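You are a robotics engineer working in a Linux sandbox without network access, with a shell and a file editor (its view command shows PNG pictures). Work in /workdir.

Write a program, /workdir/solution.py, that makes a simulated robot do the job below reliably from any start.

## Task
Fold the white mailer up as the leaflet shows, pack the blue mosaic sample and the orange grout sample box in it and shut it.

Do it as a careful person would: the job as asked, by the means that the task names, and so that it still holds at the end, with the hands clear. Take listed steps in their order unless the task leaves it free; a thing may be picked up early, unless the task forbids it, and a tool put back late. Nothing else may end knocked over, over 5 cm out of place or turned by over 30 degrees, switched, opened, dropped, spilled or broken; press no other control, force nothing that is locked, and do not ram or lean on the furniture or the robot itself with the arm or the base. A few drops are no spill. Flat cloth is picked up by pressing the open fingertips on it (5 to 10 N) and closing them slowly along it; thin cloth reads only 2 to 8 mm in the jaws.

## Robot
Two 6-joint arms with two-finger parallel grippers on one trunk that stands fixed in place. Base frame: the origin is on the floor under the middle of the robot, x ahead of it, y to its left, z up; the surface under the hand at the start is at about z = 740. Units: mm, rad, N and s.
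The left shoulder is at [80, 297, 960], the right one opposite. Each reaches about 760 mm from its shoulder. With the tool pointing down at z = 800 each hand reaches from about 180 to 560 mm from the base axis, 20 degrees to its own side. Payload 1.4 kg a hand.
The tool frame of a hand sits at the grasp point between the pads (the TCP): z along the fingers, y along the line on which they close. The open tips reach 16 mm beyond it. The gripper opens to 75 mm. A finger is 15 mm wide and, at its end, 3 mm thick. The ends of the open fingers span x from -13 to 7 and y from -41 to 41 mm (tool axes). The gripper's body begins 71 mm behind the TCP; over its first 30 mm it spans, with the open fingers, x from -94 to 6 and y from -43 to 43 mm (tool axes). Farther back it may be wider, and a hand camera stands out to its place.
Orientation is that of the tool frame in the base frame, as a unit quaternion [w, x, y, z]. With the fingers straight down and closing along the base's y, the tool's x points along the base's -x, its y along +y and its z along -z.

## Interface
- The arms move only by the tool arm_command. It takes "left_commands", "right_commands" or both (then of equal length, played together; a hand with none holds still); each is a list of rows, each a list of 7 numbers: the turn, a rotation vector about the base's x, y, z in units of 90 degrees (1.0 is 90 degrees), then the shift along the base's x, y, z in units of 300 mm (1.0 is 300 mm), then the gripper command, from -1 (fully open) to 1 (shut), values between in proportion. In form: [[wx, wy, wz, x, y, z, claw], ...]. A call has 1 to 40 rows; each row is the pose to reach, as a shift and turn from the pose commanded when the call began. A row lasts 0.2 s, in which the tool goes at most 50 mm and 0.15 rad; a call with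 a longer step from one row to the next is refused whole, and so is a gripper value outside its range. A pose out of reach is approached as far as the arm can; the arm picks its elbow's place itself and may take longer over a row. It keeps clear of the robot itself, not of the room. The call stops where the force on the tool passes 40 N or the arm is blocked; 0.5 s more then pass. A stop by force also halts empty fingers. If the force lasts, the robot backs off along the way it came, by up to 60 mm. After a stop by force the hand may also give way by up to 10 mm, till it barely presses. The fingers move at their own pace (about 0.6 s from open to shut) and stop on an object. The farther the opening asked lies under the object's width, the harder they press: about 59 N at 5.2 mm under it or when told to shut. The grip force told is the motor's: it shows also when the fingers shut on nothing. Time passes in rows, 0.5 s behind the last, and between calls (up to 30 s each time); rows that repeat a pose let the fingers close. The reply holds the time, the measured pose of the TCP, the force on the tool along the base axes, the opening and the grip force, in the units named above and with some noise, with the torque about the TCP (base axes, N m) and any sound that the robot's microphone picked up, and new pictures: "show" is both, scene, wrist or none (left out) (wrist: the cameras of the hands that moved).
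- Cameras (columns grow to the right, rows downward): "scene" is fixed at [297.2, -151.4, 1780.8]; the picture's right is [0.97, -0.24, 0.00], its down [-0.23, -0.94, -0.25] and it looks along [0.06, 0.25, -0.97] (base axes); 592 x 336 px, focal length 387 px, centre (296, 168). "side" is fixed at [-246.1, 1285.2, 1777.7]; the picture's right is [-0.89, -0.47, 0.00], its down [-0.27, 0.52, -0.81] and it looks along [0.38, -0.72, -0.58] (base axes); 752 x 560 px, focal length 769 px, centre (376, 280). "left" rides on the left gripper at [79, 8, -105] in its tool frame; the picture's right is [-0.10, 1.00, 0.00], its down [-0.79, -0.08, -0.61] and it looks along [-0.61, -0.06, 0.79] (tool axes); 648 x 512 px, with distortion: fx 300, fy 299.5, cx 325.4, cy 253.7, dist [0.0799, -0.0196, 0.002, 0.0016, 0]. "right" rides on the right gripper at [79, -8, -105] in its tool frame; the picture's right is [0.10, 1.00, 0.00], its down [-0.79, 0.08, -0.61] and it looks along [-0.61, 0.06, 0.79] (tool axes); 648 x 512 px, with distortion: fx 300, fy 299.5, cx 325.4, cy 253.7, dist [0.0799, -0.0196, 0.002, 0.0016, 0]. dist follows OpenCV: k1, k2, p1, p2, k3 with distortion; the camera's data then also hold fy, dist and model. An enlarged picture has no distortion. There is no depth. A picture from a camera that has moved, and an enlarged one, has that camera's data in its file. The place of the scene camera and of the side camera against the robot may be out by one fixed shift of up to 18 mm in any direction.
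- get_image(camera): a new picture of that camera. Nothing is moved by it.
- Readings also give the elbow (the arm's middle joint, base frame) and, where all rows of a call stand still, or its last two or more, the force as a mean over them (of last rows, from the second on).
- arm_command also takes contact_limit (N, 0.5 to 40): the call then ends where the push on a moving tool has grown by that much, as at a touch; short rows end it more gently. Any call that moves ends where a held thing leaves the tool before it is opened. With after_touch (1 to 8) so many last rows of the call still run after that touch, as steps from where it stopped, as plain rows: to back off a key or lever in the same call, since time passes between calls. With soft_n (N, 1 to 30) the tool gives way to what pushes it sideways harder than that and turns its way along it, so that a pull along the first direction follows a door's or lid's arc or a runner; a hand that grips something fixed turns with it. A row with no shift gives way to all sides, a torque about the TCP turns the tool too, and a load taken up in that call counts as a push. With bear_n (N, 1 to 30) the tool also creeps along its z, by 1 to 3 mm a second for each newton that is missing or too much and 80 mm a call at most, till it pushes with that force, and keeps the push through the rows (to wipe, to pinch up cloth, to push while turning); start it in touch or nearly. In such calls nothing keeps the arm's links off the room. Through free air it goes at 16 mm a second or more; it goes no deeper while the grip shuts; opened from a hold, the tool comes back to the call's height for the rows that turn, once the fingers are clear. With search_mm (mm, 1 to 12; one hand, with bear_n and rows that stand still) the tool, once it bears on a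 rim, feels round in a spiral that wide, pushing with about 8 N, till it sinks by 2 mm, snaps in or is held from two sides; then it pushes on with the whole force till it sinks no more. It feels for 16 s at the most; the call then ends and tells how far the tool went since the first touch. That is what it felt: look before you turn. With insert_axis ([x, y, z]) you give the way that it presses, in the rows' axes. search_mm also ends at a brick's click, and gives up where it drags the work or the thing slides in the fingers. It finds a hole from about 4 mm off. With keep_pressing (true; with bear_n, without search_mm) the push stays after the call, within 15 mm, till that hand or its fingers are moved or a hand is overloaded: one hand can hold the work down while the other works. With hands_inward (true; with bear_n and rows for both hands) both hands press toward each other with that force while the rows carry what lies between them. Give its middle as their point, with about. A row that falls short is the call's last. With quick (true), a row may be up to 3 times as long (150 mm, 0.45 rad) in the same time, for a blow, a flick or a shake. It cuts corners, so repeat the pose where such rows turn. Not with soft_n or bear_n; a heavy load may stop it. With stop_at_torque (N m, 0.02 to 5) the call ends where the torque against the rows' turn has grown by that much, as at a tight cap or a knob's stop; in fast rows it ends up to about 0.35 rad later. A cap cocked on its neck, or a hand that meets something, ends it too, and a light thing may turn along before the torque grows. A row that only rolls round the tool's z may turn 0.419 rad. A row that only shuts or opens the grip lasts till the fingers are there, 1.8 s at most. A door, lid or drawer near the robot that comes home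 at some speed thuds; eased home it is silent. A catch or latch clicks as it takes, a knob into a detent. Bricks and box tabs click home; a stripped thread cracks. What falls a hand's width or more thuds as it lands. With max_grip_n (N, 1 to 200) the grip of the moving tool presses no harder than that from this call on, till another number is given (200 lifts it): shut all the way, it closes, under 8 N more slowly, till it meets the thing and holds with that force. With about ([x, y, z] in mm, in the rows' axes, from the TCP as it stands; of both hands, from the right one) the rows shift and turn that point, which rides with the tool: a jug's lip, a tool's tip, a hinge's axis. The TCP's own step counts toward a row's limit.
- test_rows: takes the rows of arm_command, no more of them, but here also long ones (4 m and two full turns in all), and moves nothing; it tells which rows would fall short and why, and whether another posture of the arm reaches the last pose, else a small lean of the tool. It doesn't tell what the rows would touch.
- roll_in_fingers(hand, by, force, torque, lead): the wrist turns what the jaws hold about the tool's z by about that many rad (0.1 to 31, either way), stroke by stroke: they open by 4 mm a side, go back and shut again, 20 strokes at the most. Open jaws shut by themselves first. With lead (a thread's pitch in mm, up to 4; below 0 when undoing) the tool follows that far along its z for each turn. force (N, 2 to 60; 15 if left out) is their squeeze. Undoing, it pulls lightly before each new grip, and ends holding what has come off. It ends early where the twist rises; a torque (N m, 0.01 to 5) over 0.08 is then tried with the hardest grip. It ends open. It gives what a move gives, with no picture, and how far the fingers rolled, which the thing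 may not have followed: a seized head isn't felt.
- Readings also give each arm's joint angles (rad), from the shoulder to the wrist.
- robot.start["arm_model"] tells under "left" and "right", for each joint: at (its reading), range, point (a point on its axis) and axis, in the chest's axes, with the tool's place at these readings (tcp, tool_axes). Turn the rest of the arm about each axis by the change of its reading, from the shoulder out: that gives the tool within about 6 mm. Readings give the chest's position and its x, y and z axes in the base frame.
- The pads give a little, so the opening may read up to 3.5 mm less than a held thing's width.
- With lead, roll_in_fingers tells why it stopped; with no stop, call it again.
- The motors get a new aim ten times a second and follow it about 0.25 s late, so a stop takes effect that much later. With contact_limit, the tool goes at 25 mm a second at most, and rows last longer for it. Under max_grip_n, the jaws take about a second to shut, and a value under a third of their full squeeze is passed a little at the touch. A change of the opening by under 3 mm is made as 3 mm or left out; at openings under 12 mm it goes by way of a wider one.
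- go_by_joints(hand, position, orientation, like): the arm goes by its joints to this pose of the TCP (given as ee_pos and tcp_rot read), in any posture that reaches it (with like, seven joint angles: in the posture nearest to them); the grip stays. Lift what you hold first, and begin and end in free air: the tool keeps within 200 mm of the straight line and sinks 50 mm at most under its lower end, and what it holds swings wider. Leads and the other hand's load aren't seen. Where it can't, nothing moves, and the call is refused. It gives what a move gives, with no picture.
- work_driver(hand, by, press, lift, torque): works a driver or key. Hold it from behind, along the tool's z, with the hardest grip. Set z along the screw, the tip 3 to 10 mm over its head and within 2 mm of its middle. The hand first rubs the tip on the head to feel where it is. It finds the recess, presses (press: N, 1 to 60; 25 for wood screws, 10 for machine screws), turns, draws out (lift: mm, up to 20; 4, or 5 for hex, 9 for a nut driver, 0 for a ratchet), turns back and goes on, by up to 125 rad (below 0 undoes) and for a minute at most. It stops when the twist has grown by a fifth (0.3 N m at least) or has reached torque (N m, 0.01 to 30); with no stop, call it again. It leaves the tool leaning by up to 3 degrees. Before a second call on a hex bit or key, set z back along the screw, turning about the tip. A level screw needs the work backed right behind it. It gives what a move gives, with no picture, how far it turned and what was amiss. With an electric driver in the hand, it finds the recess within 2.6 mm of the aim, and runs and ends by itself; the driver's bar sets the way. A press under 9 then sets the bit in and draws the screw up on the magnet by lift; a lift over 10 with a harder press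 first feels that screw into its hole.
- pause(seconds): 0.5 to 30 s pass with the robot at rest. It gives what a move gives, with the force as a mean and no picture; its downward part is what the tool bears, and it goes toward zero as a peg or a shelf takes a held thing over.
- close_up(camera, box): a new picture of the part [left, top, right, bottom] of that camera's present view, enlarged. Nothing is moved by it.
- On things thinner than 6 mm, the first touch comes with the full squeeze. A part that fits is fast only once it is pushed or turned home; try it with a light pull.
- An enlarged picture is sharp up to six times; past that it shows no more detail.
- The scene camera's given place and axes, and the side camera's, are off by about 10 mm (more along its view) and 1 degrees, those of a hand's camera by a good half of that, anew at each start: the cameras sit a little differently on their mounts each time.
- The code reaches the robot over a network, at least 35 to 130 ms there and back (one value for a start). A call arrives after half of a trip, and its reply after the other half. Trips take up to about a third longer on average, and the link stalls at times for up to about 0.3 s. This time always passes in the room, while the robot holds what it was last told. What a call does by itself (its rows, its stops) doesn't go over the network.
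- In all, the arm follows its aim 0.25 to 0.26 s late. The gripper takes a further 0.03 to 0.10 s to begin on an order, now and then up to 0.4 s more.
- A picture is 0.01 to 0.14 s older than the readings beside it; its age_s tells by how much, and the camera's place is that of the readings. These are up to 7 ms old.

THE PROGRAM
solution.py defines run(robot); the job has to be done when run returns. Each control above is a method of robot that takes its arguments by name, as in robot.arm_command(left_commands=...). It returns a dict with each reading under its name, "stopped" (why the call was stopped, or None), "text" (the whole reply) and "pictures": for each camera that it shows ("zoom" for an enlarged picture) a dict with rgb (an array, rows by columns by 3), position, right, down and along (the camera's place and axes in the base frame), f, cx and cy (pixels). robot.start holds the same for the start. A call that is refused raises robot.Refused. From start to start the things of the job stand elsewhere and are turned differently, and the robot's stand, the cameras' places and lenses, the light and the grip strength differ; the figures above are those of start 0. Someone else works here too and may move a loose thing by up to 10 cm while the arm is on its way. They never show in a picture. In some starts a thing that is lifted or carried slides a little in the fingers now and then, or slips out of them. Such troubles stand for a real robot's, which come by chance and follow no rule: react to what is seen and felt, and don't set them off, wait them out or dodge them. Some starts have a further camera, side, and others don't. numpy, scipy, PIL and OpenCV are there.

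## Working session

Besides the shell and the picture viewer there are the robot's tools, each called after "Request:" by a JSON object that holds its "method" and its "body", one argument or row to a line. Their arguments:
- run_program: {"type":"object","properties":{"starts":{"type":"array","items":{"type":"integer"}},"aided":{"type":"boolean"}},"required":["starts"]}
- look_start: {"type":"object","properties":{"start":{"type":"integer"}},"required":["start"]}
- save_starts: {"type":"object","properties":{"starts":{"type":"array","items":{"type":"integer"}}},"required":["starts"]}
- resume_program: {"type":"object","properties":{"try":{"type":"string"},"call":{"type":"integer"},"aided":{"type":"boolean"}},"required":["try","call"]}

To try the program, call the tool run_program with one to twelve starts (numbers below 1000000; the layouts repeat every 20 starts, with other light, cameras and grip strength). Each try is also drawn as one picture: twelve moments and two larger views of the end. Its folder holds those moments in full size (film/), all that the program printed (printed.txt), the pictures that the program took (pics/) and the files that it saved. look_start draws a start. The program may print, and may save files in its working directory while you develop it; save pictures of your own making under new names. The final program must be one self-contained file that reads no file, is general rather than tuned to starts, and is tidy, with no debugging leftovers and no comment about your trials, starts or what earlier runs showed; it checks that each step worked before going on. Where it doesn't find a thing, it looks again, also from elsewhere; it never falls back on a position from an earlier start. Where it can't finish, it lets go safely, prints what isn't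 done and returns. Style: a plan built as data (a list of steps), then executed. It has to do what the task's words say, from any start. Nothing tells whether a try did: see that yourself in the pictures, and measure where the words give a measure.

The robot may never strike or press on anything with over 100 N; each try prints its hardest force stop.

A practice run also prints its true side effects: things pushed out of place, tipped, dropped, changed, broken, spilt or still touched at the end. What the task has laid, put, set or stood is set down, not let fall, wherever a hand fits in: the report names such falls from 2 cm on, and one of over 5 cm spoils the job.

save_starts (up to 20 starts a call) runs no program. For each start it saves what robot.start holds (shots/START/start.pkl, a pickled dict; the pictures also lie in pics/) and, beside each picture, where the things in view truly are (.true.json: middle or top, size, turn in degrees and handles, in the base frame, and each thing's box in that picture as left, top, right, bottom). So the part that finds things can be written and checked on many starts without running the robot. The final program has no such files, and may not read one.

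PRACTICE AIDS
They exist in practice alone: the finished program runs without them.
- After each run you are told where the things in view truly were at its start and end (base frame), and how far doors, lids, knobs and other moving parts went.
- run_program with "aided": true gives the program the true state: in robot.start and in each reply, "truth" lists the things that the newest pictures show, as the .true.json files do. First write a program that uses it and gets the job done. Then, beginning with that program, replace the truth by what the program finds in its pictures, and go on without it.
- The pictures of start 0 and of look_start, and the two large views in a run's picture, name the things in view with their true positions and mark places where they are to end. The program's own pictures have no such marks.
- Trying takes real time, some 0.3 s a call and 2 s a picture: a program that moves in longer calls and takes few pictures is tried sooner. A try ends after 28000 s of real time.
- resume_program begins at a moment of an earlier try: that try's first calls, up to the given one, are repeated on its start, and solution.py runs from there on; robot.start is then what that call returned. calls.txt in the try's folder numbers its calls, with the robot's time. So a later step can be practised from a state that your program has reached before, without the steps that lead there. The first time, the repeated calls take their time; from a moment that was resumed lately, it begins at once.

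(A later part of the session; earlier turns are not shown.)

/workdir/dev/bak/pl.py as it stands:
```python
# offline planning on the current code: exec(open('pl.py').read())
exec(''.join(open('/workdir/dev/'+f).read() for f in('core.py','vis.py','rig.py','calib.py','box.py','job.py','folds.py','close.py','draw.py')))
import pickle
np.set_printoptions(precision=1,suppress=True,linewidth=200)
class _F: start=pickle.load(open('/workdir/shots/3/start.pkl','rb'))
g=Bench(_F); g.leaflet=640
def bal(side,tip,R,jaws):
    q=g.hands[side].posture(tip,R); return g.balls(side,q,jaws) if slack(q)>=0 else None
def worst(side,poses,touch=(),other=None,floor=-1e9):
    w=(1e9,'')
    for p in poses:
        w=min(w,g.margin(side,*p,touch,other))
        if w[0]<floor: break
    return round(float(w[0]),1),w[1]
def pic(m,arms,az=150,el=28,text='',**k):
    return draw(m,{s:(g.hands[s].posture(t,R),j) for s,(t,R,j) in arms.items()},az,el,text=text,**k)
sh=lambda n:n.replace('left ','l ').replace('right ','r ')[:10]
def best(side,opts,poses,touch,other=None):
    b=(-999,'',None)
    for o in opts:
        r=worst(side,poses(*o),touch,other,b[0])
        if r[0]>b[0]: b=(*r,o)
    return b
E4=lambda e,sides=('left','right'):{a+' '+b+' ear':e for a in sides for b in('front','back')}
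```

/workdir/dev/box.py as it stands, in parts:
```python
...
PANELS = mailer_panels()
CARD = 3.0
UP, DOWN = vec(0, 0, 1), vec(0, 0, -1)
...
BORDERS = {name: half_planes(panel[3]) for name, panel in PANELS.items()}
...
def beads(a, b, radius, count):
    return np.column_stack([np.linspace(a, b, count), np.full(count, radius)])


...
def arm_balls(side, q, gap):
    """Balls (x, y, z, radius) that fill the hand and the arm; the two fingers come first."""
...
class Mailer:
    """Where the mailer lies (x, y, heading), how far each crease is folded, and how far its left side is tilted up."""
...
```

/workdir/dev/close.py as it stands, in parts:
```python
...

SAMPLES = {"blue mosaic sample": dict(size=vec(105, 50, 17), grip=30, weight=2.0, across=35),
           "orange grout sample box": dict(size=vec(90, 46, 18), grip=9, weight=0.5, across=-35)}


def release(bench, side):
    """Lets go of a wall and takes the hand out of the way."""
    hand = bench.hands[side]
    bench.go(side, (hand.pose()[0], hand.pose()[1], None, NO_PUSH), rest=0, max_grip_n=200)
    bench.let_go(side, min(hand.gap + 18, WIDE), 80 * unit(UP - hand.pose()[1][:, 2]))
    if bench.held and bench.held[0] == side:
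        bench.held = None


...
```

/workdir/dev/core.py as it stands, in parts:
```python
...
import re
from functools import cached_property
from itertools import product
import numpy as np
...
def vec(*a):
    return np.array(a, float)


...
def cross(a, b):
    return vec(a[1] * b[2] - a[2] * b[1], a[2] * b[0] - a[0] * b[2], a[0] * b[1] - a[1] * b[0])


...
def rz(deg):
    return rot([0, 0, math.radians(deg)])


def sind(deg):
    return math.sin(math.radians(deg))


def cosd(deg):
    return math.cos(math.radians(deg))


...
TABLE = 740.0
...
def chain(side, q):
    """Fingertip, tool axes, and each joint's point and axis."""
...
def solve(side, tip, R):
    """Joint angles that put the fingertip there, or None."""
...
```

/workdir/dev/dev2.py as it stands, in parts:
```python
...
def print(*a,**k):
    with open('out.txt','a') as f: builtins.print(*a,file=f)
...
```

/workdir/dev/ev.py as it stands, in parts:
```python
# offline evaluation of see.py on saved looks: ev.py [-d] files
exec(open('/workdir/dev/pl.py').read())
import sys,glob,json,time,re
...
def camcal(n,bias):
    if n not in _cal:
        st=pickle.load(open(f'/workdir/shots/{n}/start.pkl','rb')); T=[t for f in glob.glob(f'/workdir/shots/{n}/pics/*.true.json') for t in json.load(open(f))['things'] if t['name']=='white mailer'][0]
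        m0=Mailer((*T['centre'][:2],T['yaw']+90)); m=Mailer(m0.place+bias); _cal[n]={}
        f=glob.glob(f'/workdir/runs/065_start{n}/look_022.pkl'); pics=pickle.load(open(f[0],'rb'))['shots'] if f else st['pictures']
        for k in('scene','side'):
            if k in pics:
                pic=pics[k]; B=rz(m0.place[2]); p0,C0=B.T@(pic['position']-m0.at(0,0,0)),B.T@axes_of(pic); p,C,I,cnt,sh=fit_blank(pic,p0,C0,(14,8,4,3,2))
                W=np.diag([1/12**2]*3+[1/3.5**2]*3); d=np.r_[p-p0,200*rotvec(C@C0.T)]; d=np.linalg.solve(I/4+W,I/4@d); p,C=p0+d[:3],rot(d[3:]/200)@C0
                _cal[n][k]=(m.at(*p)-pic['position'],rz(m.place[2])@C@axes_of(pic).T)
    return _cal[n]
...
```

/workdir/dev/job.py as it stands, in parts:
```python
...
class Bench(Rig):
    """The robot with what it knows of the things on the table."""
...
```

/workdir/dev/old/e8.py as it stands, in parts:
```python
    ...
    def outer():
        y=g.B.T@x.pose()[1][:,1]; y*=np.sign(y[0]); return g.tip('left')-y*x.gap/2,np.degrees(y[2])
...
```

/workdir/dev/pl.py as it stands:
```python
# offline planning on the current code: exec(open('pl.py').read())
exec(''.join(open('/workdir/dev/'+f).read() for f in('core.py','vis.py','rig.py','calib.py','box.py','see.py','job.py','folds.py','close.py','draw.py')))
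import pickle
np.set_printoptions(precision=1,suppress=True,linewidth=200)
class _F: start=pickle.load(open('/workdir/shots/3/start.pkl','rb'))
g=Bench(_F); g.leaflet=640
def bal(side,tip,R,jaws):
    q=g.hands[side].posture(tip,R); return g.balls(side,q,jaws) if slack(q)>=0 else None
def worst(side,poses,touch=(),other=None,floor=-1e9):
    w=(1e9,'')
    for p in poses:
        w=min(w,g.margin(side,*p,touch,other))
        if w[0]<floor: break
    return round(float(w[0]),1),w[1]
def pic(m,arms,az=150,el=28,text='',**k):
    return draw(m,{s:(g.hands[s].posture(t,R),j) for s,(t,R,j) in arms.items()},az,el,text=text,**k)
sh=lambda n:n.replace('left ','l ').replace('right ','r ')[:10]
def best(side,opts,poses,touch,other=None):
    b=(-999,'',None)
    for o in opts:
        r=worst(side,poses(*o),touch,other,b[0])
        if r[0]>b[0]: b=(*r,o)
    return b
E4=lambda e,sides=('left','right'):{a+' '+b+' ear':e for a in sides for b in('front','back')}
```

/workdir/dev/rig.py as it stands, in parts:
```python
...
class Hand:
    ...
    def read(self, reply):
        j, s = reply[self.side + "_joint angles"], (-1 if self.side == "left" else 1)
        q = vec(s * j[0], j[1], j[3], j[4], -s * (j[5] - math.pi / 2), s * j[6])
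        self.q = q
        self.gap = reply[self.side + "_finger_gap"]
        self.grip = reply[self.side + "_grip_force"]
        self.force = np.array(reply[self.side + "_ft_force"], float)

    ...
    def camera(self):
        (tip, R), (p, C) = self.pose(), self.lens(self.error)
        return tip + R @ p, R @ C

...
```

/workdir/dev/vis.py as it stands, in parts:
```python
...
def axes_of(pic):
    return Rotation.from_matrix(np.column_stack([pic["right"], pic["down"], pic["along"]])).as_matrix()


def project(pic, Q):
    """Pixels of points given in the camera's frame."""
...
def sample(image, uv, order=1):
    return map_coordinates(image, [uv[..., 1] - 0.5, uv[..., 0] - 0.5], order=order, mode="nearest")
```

View /tmp/m.png

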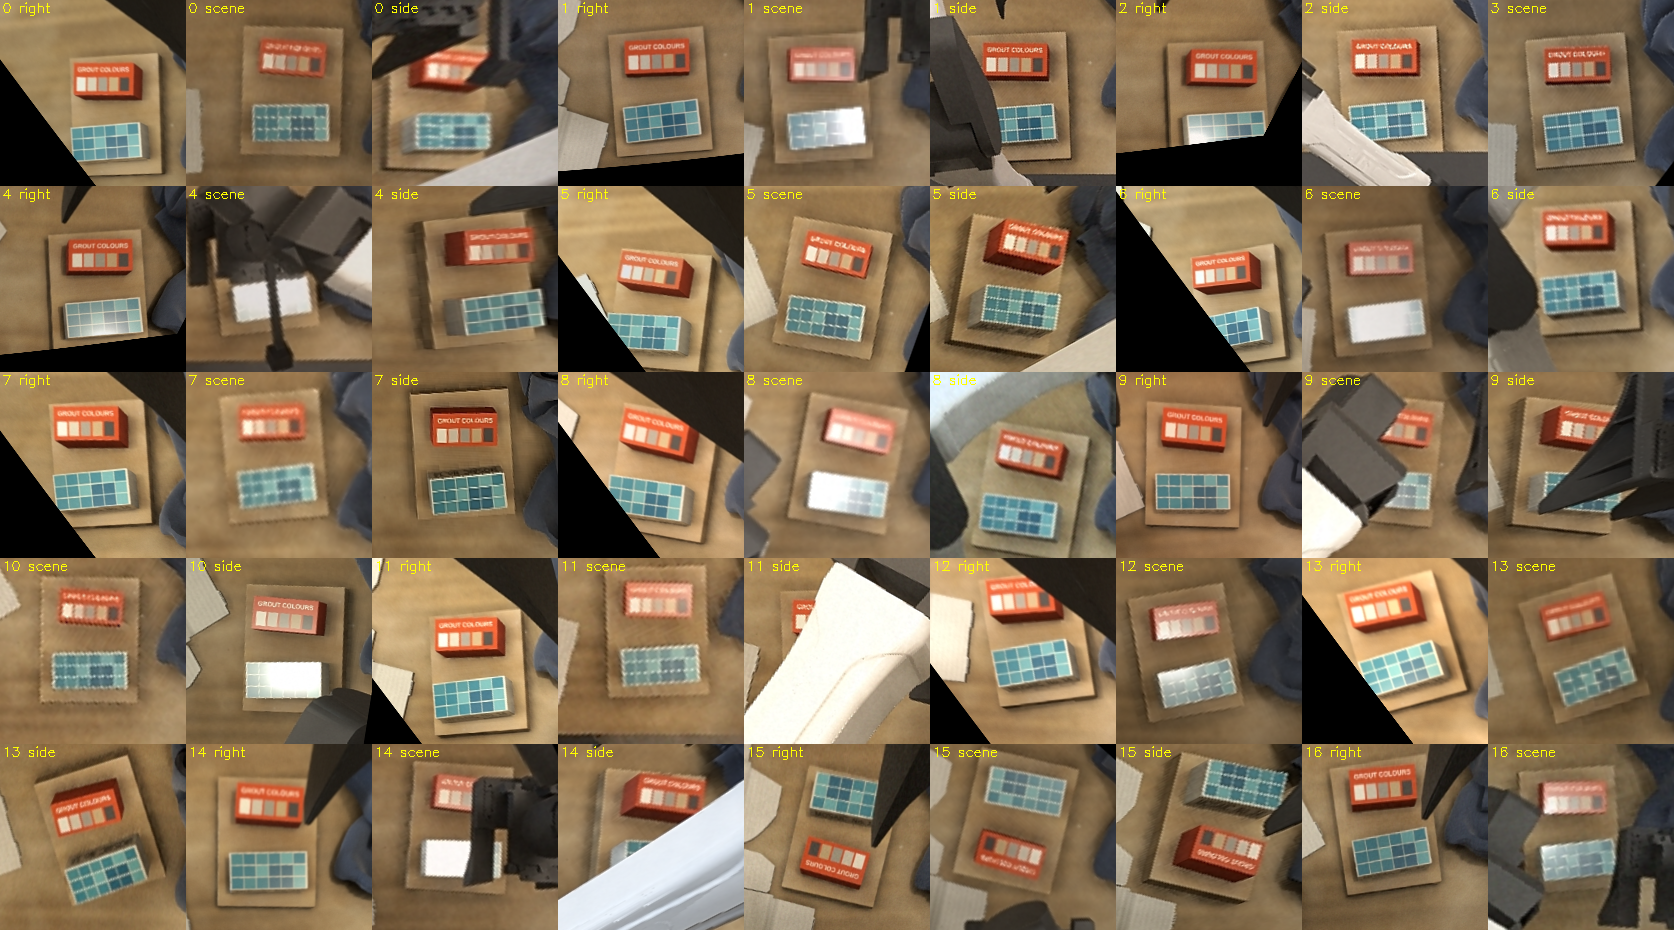

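```bash
cd /workdir/dev; cat > see.py <<'E'


# ---------------------------------------------------------------- seeing

NAMES = list(PANELS)


def turns(axis, degrees):
    return Rotation.from_rotvec(np.outer(np.radians(degrees), axis)).as_matrix()


def branch(name):
    """The panels that turn with this one."""
    return [NAMES.index(name)] + [k for child in NAMES if PANELS[child][0] == name for k in branch(child)]


def slot(name):
    """Where a crease's angle stands in the mailer's state."""
    return NAMES.index(name) + 2


def state_of(mailer):
    return np.r_[mailer.place, [mailer.angles[name] for name in NAMES[1:]]]


def grid(state, ranges):
    """States round this one; ranges maps an index of the state to (reach, step)."""
    axes = [step * np.arange(-int(reach / step), int(reach / step) + 1) for reach, step in ranges.values()]
    states = np.tile(state, (math.prod(map(len, axes)), 1))
    states[:, list(ranges)] += np.stack(np.meshgrid(*axes), -1).reshape(len(states), -1)
    return states


class View:
    """A picture, where it was taken from (give or take doubt mm), and the balls that hide things in it."""

    def __init__(self, pic, eye, axes, balls, doubt):
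        self.pic, self.eye, self.axes, self.doubt, self.cache = pic, eye, axes, doubt, {}
        self.size = vec(*pic["rgb"].shape[1::-1])
        balls = balls[np.linalg.norm(balls[:, :3] - eye, axis=1) > balls[:, 3] + 12]
        self.centres, self.radii = balls[:, :3] - eye, balls[:, 3]

    def pixels(self, points):
        return project(self.pic, (points - self.eye) @ self.axes)

    def shows(self, points):
        ways = points - self.eye
        far, uv = np.linalg.norm(ways, axis=1)[:, None], self.pixels(points)
        along = ways / far @ self.centres.T
        hidden = (along > 0) & (along < far + self.radii) & ((self.centres ** 2).sum(1) - along ** 2 < self.radii ** 2)
        return ~hidden.any(1) & (ways @ self.axes[:, 2] > 25) & (uv > 5).all(1) & (uv < self.size - 5).all(1)

    def normals(self, points, along, outward):
        uv = self.pixels(points)
        n = (self.pixels(points + along) - uv)[:, ::-1] * [1, -1]
        return n * (np.sign(((self.pixels(points + outward) - uv) * n).sum(1)) / (np.linalg.norm(n, axis=1) + 1e-9))[:, None]

    def slopes(self, tint):
        """The gradient of a mix of the colours' logarithms; shading cancels in it."""
        if tint not in self.cache:
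            mix = np.log(cv2.GaussianBlur(self.pic["rgb"].astype(np.float32), (0, 0), 0.8) + 10) @ np.float32(tint)
            self.cache[tint] = cv2.Sobel(mix, -1, 1, 0) / 8, cv2.Sobel(mix, -1, 0, 1) / 8
        return self.cache[tint]

    def steps(self, tint, uv, n):
        gx, gy = (sample(g, uv) for g in self.slopes(tint))
        return gx * n[..., 0] + gy * n[..., 1] - 1.2 * np.abs(gx * n[..., 1] - gy * n[..., 0])

    def step_maps(self, tint, radius):
        """For 16 directions: how clear a step lies within radius of each pixel, from 0 to 255."""
        if (tint, radius) not in self.cache:
            if radius:
                disc = cv2.getStructuringElement(cv2.MORPH_ELLIPSE, (2 * radius + 1,) * 2)
                maps = [cv2.blur(cv2.dilate(m, disc), (radius | 1,) * 2) for m in self.step_maps(tint, 0)]
            else:
                (gx, gy), ways = self.slopes(tint), [(cosd(a), sind(a)) for a in np.arange(0, 360, 22.5)]
                maps = [np.clip((gx * c + gy * s - np.abs(gx * s - gy * c) - 0.012) * 7000, 0, 255).astype(np.uint8) for c, s in ways]
            self.cache[tint, radius] = np.array(maps)
        return self.cache[tint, radius]

    def support(self, tint, uv, n, radius):
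        sector = np.round(np.arctan2(n[..., 1], n[..., 0]) * 8 / math.pi).astype(int) % 16
        u, v = (np.clip(uv[..., i], 0, self.size[i] - 1).astype(int) for i in (0, 1))
        return self.step_maps(tint, int(np.clip(round(radius), 1, 30)))[sector, v, u] / 255


class Shape:
    """A thing whose rims show as steps of colour. Its state begins with x, y and heading."""
    tint, parts = (1, 0, -1), 1

    def places(self, states, local, owner):
        R, t = self.posed(states)
        points = np.empty((len(states), len(local), 3))
        for k in np.unique(owner):
            points[:, owner == k] = local[owner == k] @ R[:, k].transpose(0, 2, 1) + t[:, k, None]
        return points

    def scores(self, views, state, states, slop, parts=None):
        """How well each of the states, which lie round state, explains the views; slop is in mm."""
        total = np.zeros(len(states))
        for view in views:
            local, owner, n = self.rims(view, state)
            mine = np.flatnonzero(np.isin(owner, range(self.parts) if parts is None else parts))
            stride = len(mine) * len(states) // 1500000 + 1
            local, owner, n = (a[mine[::stride]] for a in (local, owner, n))
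            if len(local):
                scale = view.pic["f"] / np.median((self.places(state[None], local, owner)[0] - view.eye) @ view.axes[:, 2])
                uv = view.pixels(self.places(states, local, owner))
                total += stride * (view.support(self.tint, uv, n, scale * math.hypot(slop, 0.6 * view.doubt)) - 0.35).sum(1)
        return total

    def leverage(self, view, state):
        """The rim points' pixels, normals and parts, and how far they move with each part of the state and a shift of the camera."""
        local, owner, n = self.rims(view, state)
        points = self.places(state + 0.05 * np.vstack([np.zeros(len(state)), np.eye(len(state))]), local, owner)
        uv = view.pixels(np.concatenate([points, points[0] + 0.05 * np.eye(3)[:, None]]))
        return uv[0], n, owner, ((uv[1:] - uv[0]) * n).sum(2).T / 0.05

    @staticmethod
    def information(view, J, weights):
        """What weighted rim points tell of the state, with the camera's own error taken out."""
        H = J.T @ (J * weights[:, None])
        gain = np.linalg.solve(H[-3:, -3:] + np.eye(3) / view.doubt ** 2, H[-3:, :-3]).T
        return H[:-3, :-3] - gain @ H[-3:, :-3], gain

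    def refine(self, views, prior, spread, state):
        """Fits the state to the nearest steps."""
        shifts = np.zeros((len(views), 3))
        for reach in (6, 4, 3, 2.5, 2):
            H, g, counts, parts = np.diag(spread ** -2.0), (prior - state) / spread ** 2, np.zeros((2, self.parts)), []
            for view, shift in zip(views, shifts):
                uv, n, owner, J = self.leverage(view, state)
                s = (J[:, -3:] @ shift)[:, None] + np.arange(-reach, reach + 0.01, 0.5)
                steps = view.steps(self.tint, uv[:, None] + s[..., None] * n[:, None], n[:, None])
                rows, k = np.arange(len(s)), np.argmax(np.minimum(steps, 0.06 + 0.2 * steps) * (1 - 0.4 * np.linspace(-1, 1, s.shape[1]) ** 2), 1)
                inside, k = (k > 0) & (k < s.shape[1] - 1), np.clip(k, 1, s.shape[1] - 2)
                a, b, c = (steps[rows, k + i] for i in (-1, 0, 1))
                miss = s[rows, k] + 0.5 * np.clip(0.5 * (a - c) / np.minimum(a - 2 * b + c, -1e-4), -1, 1)
                found = inside * np.clip((b - 0.012) / 0.02, 0, 1) / (1 + ((miss - J[:, -3:] @ shift) / (0.6 * reach)) ** 4)
                weights = found / 1.5 ** 2
                part, gain = self.information(view, J, weights)
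                pull = J.T @ (weights * miss)
                H, g = H + part, g + pull[:-3] - gain @ pull[-3:]
                counts += [np.bincount(owner, w, self.parts) for w in (None, found)]
                parts.append((J, weights, miss))
            change = np.linalg.solve(H, g)
            state = state + change
            for view, shift, (J, weights, miss) in zip(views, shifts, parts):
                K = J[:, -3:] * weights[:, None]
                shift[:] = np.linalg.solve(K.T @ J[:, -3:] + np.eye(3) / view.doubt ** 2, K.T @ (miss - J[:, :-3] @ change))
        return Fit(state, H, *counts)

    def home_in(self, views, state, reach, turn, parts=None):
        """The best place within reach mm and turn degrees, from coarse to fine."""
        slop = 9
        while slop > 1.5:
            slop = np.clip(reach / 5, 1.5, 8)
            step, best = math.degrees(slop / self.radius), []
            for middle in grid(state, {2: (turn + 8, 16) if turn > 8 else (0, 1)}):
                states = grid(middle, {0: (reach, slop), 1: (reach, slop), 2: (min(turn, 8), min(step, 8))})
                merit = self.scores(views, middle, states, 0.8 * slop, parts) - 4 * ((states - state) ** 2)[:, :2].sum(1) / reach ** 2
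                best.append((merit.max(), tuple(states[np.argmax(merit)])))
            state, reach, turn = vec(*max(best)[1]), 1.5 * slop, 1.5 * step
        return state


class Fit:
    """A fitted state, its information, and for each part how many rim points were sought and found."""

    def __init__(self, state, information, sought, found):
        self.state, self.information, self.sought, self.found = state, information, sought, found
        self.doubt = np.sqrt(np.diag(np.linalg.inv(information)))

    def seen(self, parts=slice(None), least=8, share=0.45):
        return self.found[parts].sum() >= max(least, share * self.sought[parts].sum())


def rim_points():
    """Points round each panel on the flat blank: x, y, outward normal, panel, and whether they lie on a crease."""
    rows = []
    for k, (name, (_, _, _, outline)) in enumerate(PANELS.items()):
        creases = [(vec(*p), vec(*way)) for other, (parent, p, way, _) in PANELS.items() if parent and name in (other, parent)]
        for a, b, n in zip(np.array(outline, float), np.roll(outline, -1, 0), BORDERS[name][0]):
            count = int(np.linalg.norm(b - a) / 6)
            bent = any(abs((a - p) @ way) + abs((b - p) @ way) < 0.1 for p, way in creases)
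            for x, y in (a + (b - a) * (i + 0.5) / count for i in range(count)):
                notch, tab = x < -126 and abs(y) < 11, abs(y) > 233 and 20 < abs(x) < 47
                if not (notch or tab or name.endswith("top") or name == "floor"):
                    rows.append((x, y, *n, k, bent))
    slots = product((-42, -34, -26, 26, 34, 42), (1, -1), ((99, -1), (94.6, 1)))
    return np.array(rows + [(x, s * y, 0, s * n, 0, False) for x, s, (y, n) in slots], float)


class Card(Shape):
    """The mailer: white faces against the warmer table and their own brown cut edges."""
    parts, radius = len(NAMES), 170
    rim = rim_points()
    fences = np.array([np.resize(np.column_stack(BORDERS[name]), (7, 3)) for name in NAMES])

    def posed(self, states):
        R, t = [turns(UP, states[:, 2])], [np.column_stack([states[:, :2], np.full(len(states), TABLE)])]
        for name in NAMES[1:]:
            parent, point, way, _ = PANELS[name]
            R0, t0, hinge, angles = R[NAMES.index(parent)], t[NAMES.index(parent)], vec(*point, 1.5), states[:, slot(name)]
            R.append(R0 @ turns(cross(vec(*way, 0), UP), angles if np.ptp(angles) else angles[:1]))
            t.append(t0 + R0 @ hinge - R[-1] @ hinge)
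        return np.stack(R, 1), np.stack(t, 1)

    def first_hits(self, R, t, eye, points, own=-1):
        """For rays from the eye through the points: where (1 at the point) each first meets a panel other than its own."""
        E, Q = np.einsum("pi,pij->pj", eye - t, R)[:, None], (points - t[:, None]) @ R
        share = (1.5 - E[..., 2]) / (Q[..., 2] - E[..., 2] + 1e-9)
        spot = E[..., :2] + share[..., None] * (Q - E)[..., :2]
        within = (spot @ self.fences[..., :2].transpose(0, 2, 1) - self.fences[:, None, :, 2]).max(2) < 0.8
        return np.where(within & (share > 0) & (np.arange(self.parts)[:, None] != own), share, np.inf).min(0)

    def rims(self, view, state):
        """The rim points that should show a step: their places in their panels' frames, their panels, their normals in the picture."""
        (R,), (t,) = self.posed(state[None])
        owner, bent = self.rim[:, 4].astype(int), self.rim[:, 5] > 0
        F, shift = R[owner], t[owner]
        inner = np.einsum("ni,ni->n", view.eye - shift, F[:, :, 2]) > 1.5
        local = np.column_stack([self.rim[:, :2] + 1.5 * self.rim[:, 2:4] * bent[:, None], CARD * inner])
        points, outward = np.einsum("nij,nj->ni", F, local) + shift, np.einsum("nij,nj->ni", F[:, :, :2], self.rim[:, 2:4])
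        along, back = np.cross(outward, F[:, :, 2]), view.eye - points
        far, across = np.linalg.norm(back, axis=1), np.cross(along, back)
        across *= (np.sign((across * outward).sum(1)) / (np.linalg.norm(across, axis=1) + 1e-9))[:, None]
        keep = view.shows(points) & ~(bent & inner) & (np.abs((along * back).sum(1)) < 0.92 * far)
        keep[keep] = self.first_hits(R, t, view.eye, (points - outward)[keep], owner[keep]) > 1 - 1 / far[keep]
        brown = ~bent & ((outward * back).sum(1) > 0.35 * far) | (owner == 0)
        keep[keep] = brown[keep] | np.isinf(self.first_hits(R, t, view.eye, (points + 3 * across)[keep], owner[keep]))
        return local[keep], owner[keep], view.normals(points[keep], along[keep], across[keep])

    def fit(self, views, prior, moved, doubted=()):
        """Seeks the state round the prior: its place by moved mm, the doubted creases widely, the others a little."""
        spread = vec(moved, moved, moved / 3, *[10 if name in doubted else 0.01 if name.endswith(("outer", "top", "inner")) else 2 for name in NAMES[1:]])
        sure = [k for k in range(self.parts) if not any(k in branch(name) for name in doubted)]
        state = self.home_in(views, prior, 2.5 * moved, min(moved * 0.8, 40), sure)
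        for share, slop in ((2.5, 3), (0.7, 1.5)):
            for name in sorted({"back", "lid", *doubted}, key=NAMES.index):
                pair = [slot(n) for n in (name, {"back": "lid", "lid": "flap"}.get(name, name))]
                states = grid(state, {k: (share * spread[k], slop / 2) for k in pair})
                state = states[np.argmax(self.scores(views, state, states, slop, branch(name)) - 1.5 * (((states - prior) / spread) ** 2).sum(1))]
        return self.refine(views, prior, spread, state)

    def sweep(self, views, state, name):
        """The state with that crease at its best angle of all."""
        best = []
        for angle in range(0, 121, 15):
            middle = np.where(np.arange(len(state)) == slot(name), angle, state)
            states = grid(middle, {slot(name): (7.5, 1.5)})
            merit = self.scores(views, middle, states, 2, branch(name))
            best.append((merit.max(), tuple(states[np.argmax(merit)])))
        return vec(*max(best)[1])


BLANK = Card()


class Block(Shape):
    """A sample, known by its outline; its state ends with the height of its foot."""
    radius, screen = 55, None

    def __init__(self, size, tint, grip, weight, across):
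        self.size, self.tint, self.grip, self.weight, self.across = vec(*size), tint, grip, weight, across
        rows = []
        for k, i, j in product(range(3), (1, -1), (1, -1)):
            along, a, b = np.roll(np.eye(3), -k, 0) * [[1], [i], [j]]
            for s in np.arange(3.5, size[k] - 3, 4):
                rows.append([(a + b - along + UP) * self.size / 2 + s * along, along, a, b])
        self.rim = np.array(rows)

    def posed(self, states):
        return turns(UP, states[:, 2])[:, None], states[:, None, [0, 1, 3]]

    def rims(self, view, state):
        points, along, a, b = (self.rim @ rz(state[2]).T).transpose(1, 0, 2)
        points = points + state[[0, 1, 3]]
        facing = [(face * (view.eye - points)).sum(1) > 0 for face in (a, b)]
        keep = (facing[0] != facing[1]) & view.shows(points)
        if self.screen is not None:
            (R,), (t,) = BLANK.posed(state_of(self.screen)[None])
            keep &= BLANK.first_hits(R, t, view.eye, points) > 1
        return self.rim[keep, 0], np.zeros(keep.sum(), int), view.normals(points[keep], along[keep], (a + b)[keep])

    def fit(self, views, prior, reach, turn):
        state = self.home_in(views, prior, reach, turn)
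        states = grid(state, {0: (6, 2), 1: (6, 2), 3: (12, 4)})
        state = states[np.argmax(self.scores(views, state, states, 1.5) - ((states[:, 3] - prior[3]) / 6) ** 2)]
        return self.refine(views, np.r_[state[:3], prior[3]], vec(10, 10, 10, 8), state)


SAMPLES = {"blue mosaic sample": Block((105, 50, 17), (1, 0, -1), grip=30, weight=2.0, across=35),
           "orange grout sample box": Block((90, 46, 18), (-1, 2, -1), grip=9, weight=0.5, across=-35)}


def cover(side, q, gap, margin):
    """Balls that hide what an arm hides."""
    _, _, P, _ = chain(side, q)
    balls = np.vstack([arm_balls(side, q, gap), beads(P[2], P[1], 42, 8)])
    return balls + np.outer(margin + 0.25 * balls[:, 3], (0, 0, 0, 1))
E
python3 - <<'E'
s=open('/workdir/dev/close.py').read()
a=s.index('SAMPLES = {'); b=s.index('def release')
open('/workdir/dev/close.py','w').write(s[:a]+s[b:])
s=open('/workdir/dev/core.py').read().replace('from functools import cached_property\n',''); open('/workdir/dev/core.py','w').write(s)
E
cat > /tmp/e2.py <<'E'
exec(open('/workdir/dev/pl.py').read())
import glob,json,time,sys
for n in eval(sys.argv[1]):
    class F: start=pickle.load(open(f'/workdir/shots/{n}/start.pkl','rb'))
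    T={t['name']:t for f in glob.glob(f'/workdir/shots/{n}/pics/*.true.json') for t in json.load(open(f))['things']}
    b=Bench(F); balls=np.vstack([cover(s,h.q,h.gap,12) for s,h in b.hands.items()]); out=[]
    for k,pic in b.views.items():
        v=View(pic,pic['position'],axes_of(pic),balls,3); t=time.time()
        f=BLANK.fit([v],state_of(Mailer((370,130,0))),90); m=T['white mailer']
        out.append('%s %s %d/%d %.0fs'%(k,np.round(f.state[:3]-(*m['centre'][:2],m['yaw']+90)),f.found.sum(),f.sought.sum(),time.time()-t))
        for name,S in SAMPLES.items():
            t=time.time(); f=S.fit([v],vec(380,-200,0,752),260,82); m=T[name]; e=f.state-(*m['centre'][:2],m['yaw'],752); e[2]=(e[2]+90)%180-90
            out.append('%s %s %d/%d'%(name[0],np.round(e),f.found.sum(),f.sought.sum()))
    print(n,' | '.join(out).replace('. ',' ').replace('.]',']').replace('  ',' '),'%.1f'%(time.time()-t),flush=True)
E
(python3 /tmp/e2.py "range(10)" > /tmp/a 2>&1 &  python3 /tmp/e2.py "range(10,20)" > /tmp/b 2>&1; wait; cat /tmp/a /tmp/b)
```

```text
0 scene [ 3 -21 -0] 205/224 2s | b [ 4 -19  1  9] 76/78 | o [ 5 -19  0 11] 64/68 | side [-5 6 -1] 204/278 1s | b [-5 14 4 -1] 22/26 | o [-5 5 -0 -3] 9/10 0.1
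1 scene [-12 18  1] 220/282 1s | b [-6 16 1 6] 73/78 | o [-7 18 1 7] 66/68 | side [ 3 9 -0] 122/182 1s | b [ 97 98 -65  0] 0/0 | o [ 4 9 -0 -2] 40/41 0.2
2 scene [-8 11 -1] 138/166 1s | b [144 -24 -18  0] 0/0 | o [ 55 -29 -13  0] 0/0 | side [ 6 15 0] 72/121 1s | b [ 7 14 -1 -0] 22/23 | o [ 9 12 -0 -0] 60/61 0.6
3 scene [-8 0 -0] 186/219 1s | b [-4 0 0 -1] 65/78 | o [-5 -1 -0 7] 63/68 | side [-17  1 -0] 174/224 1s | b [-65 -21 -20  0] 0/0 | o [-154 -30 -15  0] 0/0 0.0
4 scene [12 19 -0] 162/195 1s | b [127 -64 -21  0] 0/0 | o [ 38 -73 -16  0] 0/0 | side [ 1 -15 -1] 195/307 2s | b [125 -44 87  1] 24/30 | o [ 21 -26 87  1] 23/31 0.2
5 scene [-9 7 -1] 188/243 1s | b [-10  9 -1  4] 77/78 | o [-9 6 -1 8] 67/68 | side [-3 6 -0] 246/282 1s | b [-41 -76 -38  0] 0/0 | o [-113 -78  -1  0] 0/0 0.0
6 scene [-17 14 -0] 182/186 1s | b [-15 15  0  1] 71/78 | o [-16 16 -0  2] 67/68 | side [27 4 -2] 132/163 1s | b [33 14 -4 1] 32/44 | o [34 4 -5 1] 15/16 0.6
7 scene [7 1 1] 154/247 1s | b [18 3 2 3] 74/78 | o [16 6 2 7] 61/68 | side [ 9 -2 -0] 230/297 1s | b [-6 -4 1 -5] 46/78 | o [ 5 -2 0 -0] 65/68 0.6
8 scene [ 2 -18  0] 175/188 1s | b [ 1 -23 -1  4] 74/78 | o [ 2 -23  0  5] 66/68 | side [-29 -4  1] 127/191 1s | b [-22 13  4 -4] 35/53 | o [-23 -0 -1  0] 36/38 0.2
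9 scene [ 9 3 -1] 187/195 1s | b [10 2 -0 4] 15/16 | o [-85 20 -4  0] 0/0 | side [ 0 14 -1] 240/282 1s | b [ -5 -1 -15  1] 16/20 | o [ 9 -9 1 -1] 26/27 0.2
10 scene [13 -1 1] 267/282 1s | b [19 1 1 -1] 74/78 | o [18 3 1 4] 64/68 | side [ 5 -15 -0] 263/312 1s | b [ 43 -54 88 -2] 19/51 | o [-59 -55 -85 -0] 10/39 0.1
11 scene [30 -3 -0] 214/249 2s | b [ 26 -10 -0  3] 76/78 | o [28 -8 2 8] 53/68 | side [ 3 14 0] 251/259 1s | b [ 24 -19 -17  0] 0/0 | o [-66 -22 -12  0] 0/0 0.0
12 scene [ 2 24 -1] 208/213 1s | b [-2 23 -1 -3] 73/78 | o [-4 26 -2 5] 60/68 | side [-3 25 0] 248/261 1s | b [-14 -68 -26  0] 0/0 | o [-103 -85 -21  0] 0/0 0.0
13 scene [ 6 -7 -1] 156/225 1s | b [ 5 -7 0 5] 77/78 | o [ 6 -7 0 5] 66/68 | side [ 8 -6 -1] 230/316 1s | b [-42  3 -1 -17] 39/78 | o [-8 -4 -0 -0] 66/68 0.7
14 scene [7 4 0] 163/182 1s | b [15 2 2 2] 26/28 | o [-71 -26 -5  0] 0/0 | side [ 4 1 -1] 160/239 1s | b [ 19 -33 -10  0] 0/0 | o [-71 -26 -5  0] 0/0 0.0
15 scene [24 10 1] 201/237 1s | b [23 8 1 9] 76/78 | o [21 8 1 7] 67/68 | side [11 -1 1] 181/264 1s | b [ 38 -64  2  0] 21/37 | o [ 24 -33  0  1] 44/45 0.4
16 scene [ 5 -8 1] 179/217 1s | b [48 34 83 1] 10/37 | o [ 9 7 -0 -1] 45/48 | side [-3 15 -1] 220/256 1s | b [ -7 -17 -18  0] 0/0 | o [-97 -21 -13  0] 0/0 0.0
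17 scene [13 2 -0] 165/177 1s | b [130 -68 -85  0] 0/0 | o [161 16 -80  0] 0/0 | side [ 2 5 -1] 224/282 1s | b [ -5 -21  2 -0] 23/35 | o [33 14 9 -1] 10/27 0.5
18 scene [ -8 -16 -0] 141/152 1s | b [ -8 -20 -0  6] 75/78 | o [ -8 -23  1  2] 48/49 | side [-25 -4 -0] 141/188 1s | b [ 42 79 -21  0] 0/0 | o [-22 -9 -1 -1] 34/35 0.1
19 scene [-9 -4 -1] 195/245 1s | b [ 10 -33 -52  1] 12/20 | o [-43 -39 72 -4] 6/15 | side [ 2 -2 -0] 207/230 1s | b [ 6 -11 -2 -1] 9/10 | o [ 2 66 16 0] 0/20 0.2
```

```bash
cd /workdir/dev; ls -la; wc -l *.py; cat mk2.sh; cat core.py vis.py
```

```text
total 204
drwxr-xr-x 4 agent agent  4096 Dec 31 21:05 .
drwxr-xr-x 8 agent agent  4096 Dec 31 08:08 ..
drwxr-xr-x 2 agent agent  4096 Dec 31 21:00 bak
-rw-r--r-- 1 agent agent  6907 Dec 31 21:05 box.py
-rw-r--r-- 1 agent agent  6531 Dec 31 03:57 calib.py
-rw-r--r-- 1 agent agent 11471 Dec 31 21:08 close.py
-rw-r--r-- 1 agent agent  3954 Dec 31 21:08 core.py
-rw-r--r-- 1 agent agent  7444 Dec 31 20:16 dev2.py
-rw-r--r-- 1 agent agent  1845 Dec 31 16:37 dp.py
-rw-r--r-- 1 agent agent  1933 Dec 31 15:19 draw.py
-rw-r--r-- 1 agent agent  3314 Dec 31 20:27 dry2.py
-rw-r--r-- 1 agent agent  3337 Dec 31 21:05 ev.py
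-rw-r--r-- 1 agent agent 19441 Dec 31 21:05 folds.py
-rw-r--r-- 1 agent agent  7849 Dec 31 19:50 job.py
-rwxr-xr-x 1 agent agent    51 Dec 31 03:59 last.sh
-rwxr-xr-x 1 agent agent   442 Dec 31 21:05 mk2.sh
-rw-r--r-- 1 agent agent  1621 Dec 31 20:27 mock.py
-rw-r--r-- 1 agent agent   616 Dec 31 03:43 mont.py
-rwxr-xr-x 1 agent agent   103 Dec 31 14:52 o.sh
-rwxr-xr-x 1 agent agent   164 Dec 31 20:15 oc.sh
drwxr-xr-x 2 agent agent  4096 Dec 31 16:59 old
-rw-r--r-- 1 agent agent   921 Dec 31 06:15 ortho.py
-rw-r--r-- 1 agent agent  1187 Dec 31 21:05 pl.py
-rw-r--r-- 1 agent agent  1377 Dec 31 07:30 plan0.py
-rw-r--r-- 1 agent agent 10985 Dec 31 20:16 rig.py
-rw-r--r-- 1 agent agent 16716 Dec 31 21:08 see.py
-rw-r--r-- 1 agent agent  1156 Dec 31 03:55 vis.py
-rw-r--r-- 1 agent agent   709 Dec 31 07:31 wr.py
-rw-r--r-- 1 agent agent   153 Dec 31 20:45 x1.py
-rw-r--r-- 1 agent agent  1285 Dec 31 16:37 x2.py
-rw-r--r-- 1 agent agent  1140 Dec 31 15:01 x3.py
   157 box.py
   123 calib.py
   219 close.py
   126 core.py
   105 dev2.py
    30 dp.py
    22 draw.py
    48 dry2.py
    45 ev.py
   380 folds.py
   164 job.py
    26 mock.py
    12 mont.py
    14 ortho.py
    24 pl.py
    26 plan0.py
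   222 rig.py
   301 see.py
    28 vis.py
     8 wr.py
     2 x1.py
    20 x2.py
    18 x3.py
  2120 total
#!/bin/bash
# mk2.sh exp.py [state.pkl]
cd /workdir/dev; cat core.py vis.py rig.py calib.py box.py see.py job.py folds.py close.py dev2.py $1 > /workdir/solution.py
if [ -n "$2" ]; then python3 -c "
import sys,base64,zlib,pickle
b=open('$2','rb').read(); print('resume at call',pickle.loads(b)['n'],file=sys.stderr); print('STATE=%r'%base64.b64encode(zlib.compress(b)))" >> /workdir/solution.py; fi
python3 -m py_compile /workdir/solution.py
import math
import re
from itertools import product
import numpy as np
import cv2
from scipy.ndimage import map_coordinates
from scipy.spatial.distance import cdist
from scipy.spatial.transform import Rotation

# ---------------------------------------------------------------- geometry

def vec(*a):
    return np.array(a, float)


def unit(v):
    v = np.asarray(v, float)
    return v / np.linalg.norm(v)


def cross(a, b):
    return vec(a[1] * b[2] - a[2] * b[1], a[2] * b[0] - a[0] * b[2], a[0] * b[1] - a[1] * b[0])


def rot(w):
    return cv2.Rodrigues(np.asarray(w, float))[0]


def rotvec(R):
    return Rotation.from_matrix(R).as_rotvec()


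def rx(deg):
    return rot([math.radians(deg), 0, 0])


def ry(deg):
    return rot([0, math.radians(deg), 0])


def rz(deg):
    return rot([0, 0, math.radians(deg)])


def sind(deg):
    return math.sin(math.radians(deg))


def cosd(deg):
    return math.cos(math.radians(deg))


def frame(z, x):
    """Tool axes with the fingers along z and the camera's side toward x."""
    z = unit(z)
    x = unit(np.asarray(x, float) - z * np.dot(x, z))
    return np.column_stack([x, cross(z, x), z])


# ---------------------------------------------------------------- the arms

TIP = 16.0
TABLE = 740.0
SHOULDER = {"left": vec(60, 300, 960), "right": vec(60, -300, 960)}
Q_MIN = vec(-2.58, -1.535, 0.40, -1.535, -1.535, -2.059)
Q_MAX = vec(2.58, 2.059, 3.054, 1.535, 1.535, 2.059)
FLANGE = np.array([[0, 0, 1.0], [0, 1, 0], [-1, 0, 0]])
STIFFNESS = vec(80, 80, 80, 10, 10, 10)
DEAD_BAND = vec(0.0045, 0.014, 0.011, 0.009, 0.009, 0.007)
SAG = vec(0, -0.003, 0, -0.002, -0.001, 0)


def chain(side, q):
    """Fingertip, tool axes, and each joint's point and axis."""
    R = rot([0, 0, q[0]])
    across = R[:, 1]
    shoulder = SHOULDER[side] + 20 * R[:, 0]
    elbow = shoulder + R @ rot([0, q[1], 0]) @ vec(0, 0, 264)
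    wrist = elbow + R @ rot([0, q[1] + q[2] - math.pi / 2, 0]) @ vec(245, 0, 60)
    R = R @ rot([0, q[1] + q[2] + q[3] - math.pi / 2, 0])
    centre, yaw_axis = wrist + 74 * R[:, 0], R[:, 2]
    R = R @ rot([0, 0, q[4]]) @ rot([q[5], 0, 0]) @ FLANGE
    points = np.array([SHOULDER[side], shoulder, elbow, wrist, centre, centre])
    axes = np.array([vec(0, 0, 1), across, across, across, yaw_axis, R[:, 2]])
    return centre + R @ vec(44, 0, 166.3 + TIP), R, points, axes


def solve(side, tip, R):
    """Joint angles that put the fingertip there, or None."""
    w = tip - R @ vec(44, 0, 166.3 + TIP) - SHOULDER[side]
    q1 = math.atan2(w[1], w[0])
    local = rot([0, 0, -q1]) @ R
    q5 = math.asin(np.clip(local[1, 2], -1, 1))
    pitch = math.atan2(-local[2, 2], local[0, 2])
    r, h = math.hypot(w[0], w[1]) - 20 - 74 * math.cos(pitch), w[2] + 74 * math.sin(pitch)
    fore = math.hypot(245, 60)
    c = (r * r + h * h - 264 ** 2 - fore ** 2) / (2 * 264 * fore)
    if abs(c) > 1:
        return None
    bend = math.acos(c)
    q2 = math.atan2(r, h) - math.atan2(fore * math.sin(bend), 264 + fore * math.cos(bend))
    q3 = bend + math.atan2(60, 245)
    q4 = (pitch - q2 - q3 + 1.5 * math.pi) % (2 * math.pi) - math.pi
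    roll = (rot([0, pitch, 0]) @ rot([0, 0, q5])).T @ local @ FLANGE.T
    return vec(q1, q2, q3, q4, q5, math.atan2(roll[2, 1], roll[1, 1]))


def slack(q):
    """How far (rad) a posture is from the nearest joint limit."""
    return -9.0 if q is None else min((q - Q_MIN).min(), (Q_MAX - q).min())


def jacobian(side, q):
    tip, _, points, axes = chain(side, q)
    return np.vstack([np.cross(axes, tip - points).T, axes.T])


def gravity_torque(side, q):
    tip, R, P, A = chain(side, q)
    centres = np.array([(P[1] + P[2]) / 2, (P[2] + P[3]) / 2, (P[3] + P[4]) / 2, P[4], tip + R @ vec(-40, 0, -100)])
    weights = vec(1.47, 0.98, 0.47, 0.4, 0.72) * 9.81e-3
    torque = np.zeros(6)
    for j in range(1, 6):
        arm = weights[j - 1:] @ (centres[j - 1:] - P[j])
        torque[j] = arm[0] * A[j][1] - arm[1] * A[j][0]
    return torque


# ---------------------------------------------------------------- cameras

def axes_of(pic):
    return Rotation.from_matrix(np.column_stack([pic["right"], pic["down"], pic["along"]])).as_matrix()


def project(pic, Q):
    """Pixels of points given in the camera's frame."""
    z = np.maximum(Q[..., 2], 1e-3)
    x, y = Q[..., 0] / z, Q[..., 1] / z
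    if "dist" in pic:
        k1, k2, p1, p2, k3 = pic["dist"]
        r2 = np.minimum(x * x + y * y, 2.5)
        d = 1 + k1 * r2 + k2 * r2 ** 2 + k3 * r2 ** 3
        x, y = x * d + 2 * p1 * x * y + p2 * (r2 + 2 * x * x), y * d + p1 * (r2 + 2 * y * y) + 2 * p2 * x * y
    return np.stack([pic["cx"] + pic["f"] * x, pic["cy"] + pic.get("fy", pic["f"]) * y], -1)


def rays(pic, uv):
    K = np.array([[pic["f"], 0, pic["cx"]], [0, pic.get("fy", pic["f"]), pic["cy"]], [0, 0, 1.0]])
    xy = cv2.undistortPoints(np.asarray(uv, float).reshape(-1, 1, 2), K, np.array(pic.get("dist", [0] * 5), float))
    return np.column_stack([xy.reshape(-1, 2), np.ones(len(xy))])


def sample(image, uv, order=1):
    return map_coordinates(image, [uv[..., 1] - 0.5, uv[..., 0] - 0.5], order=order, mode="nearest")
```

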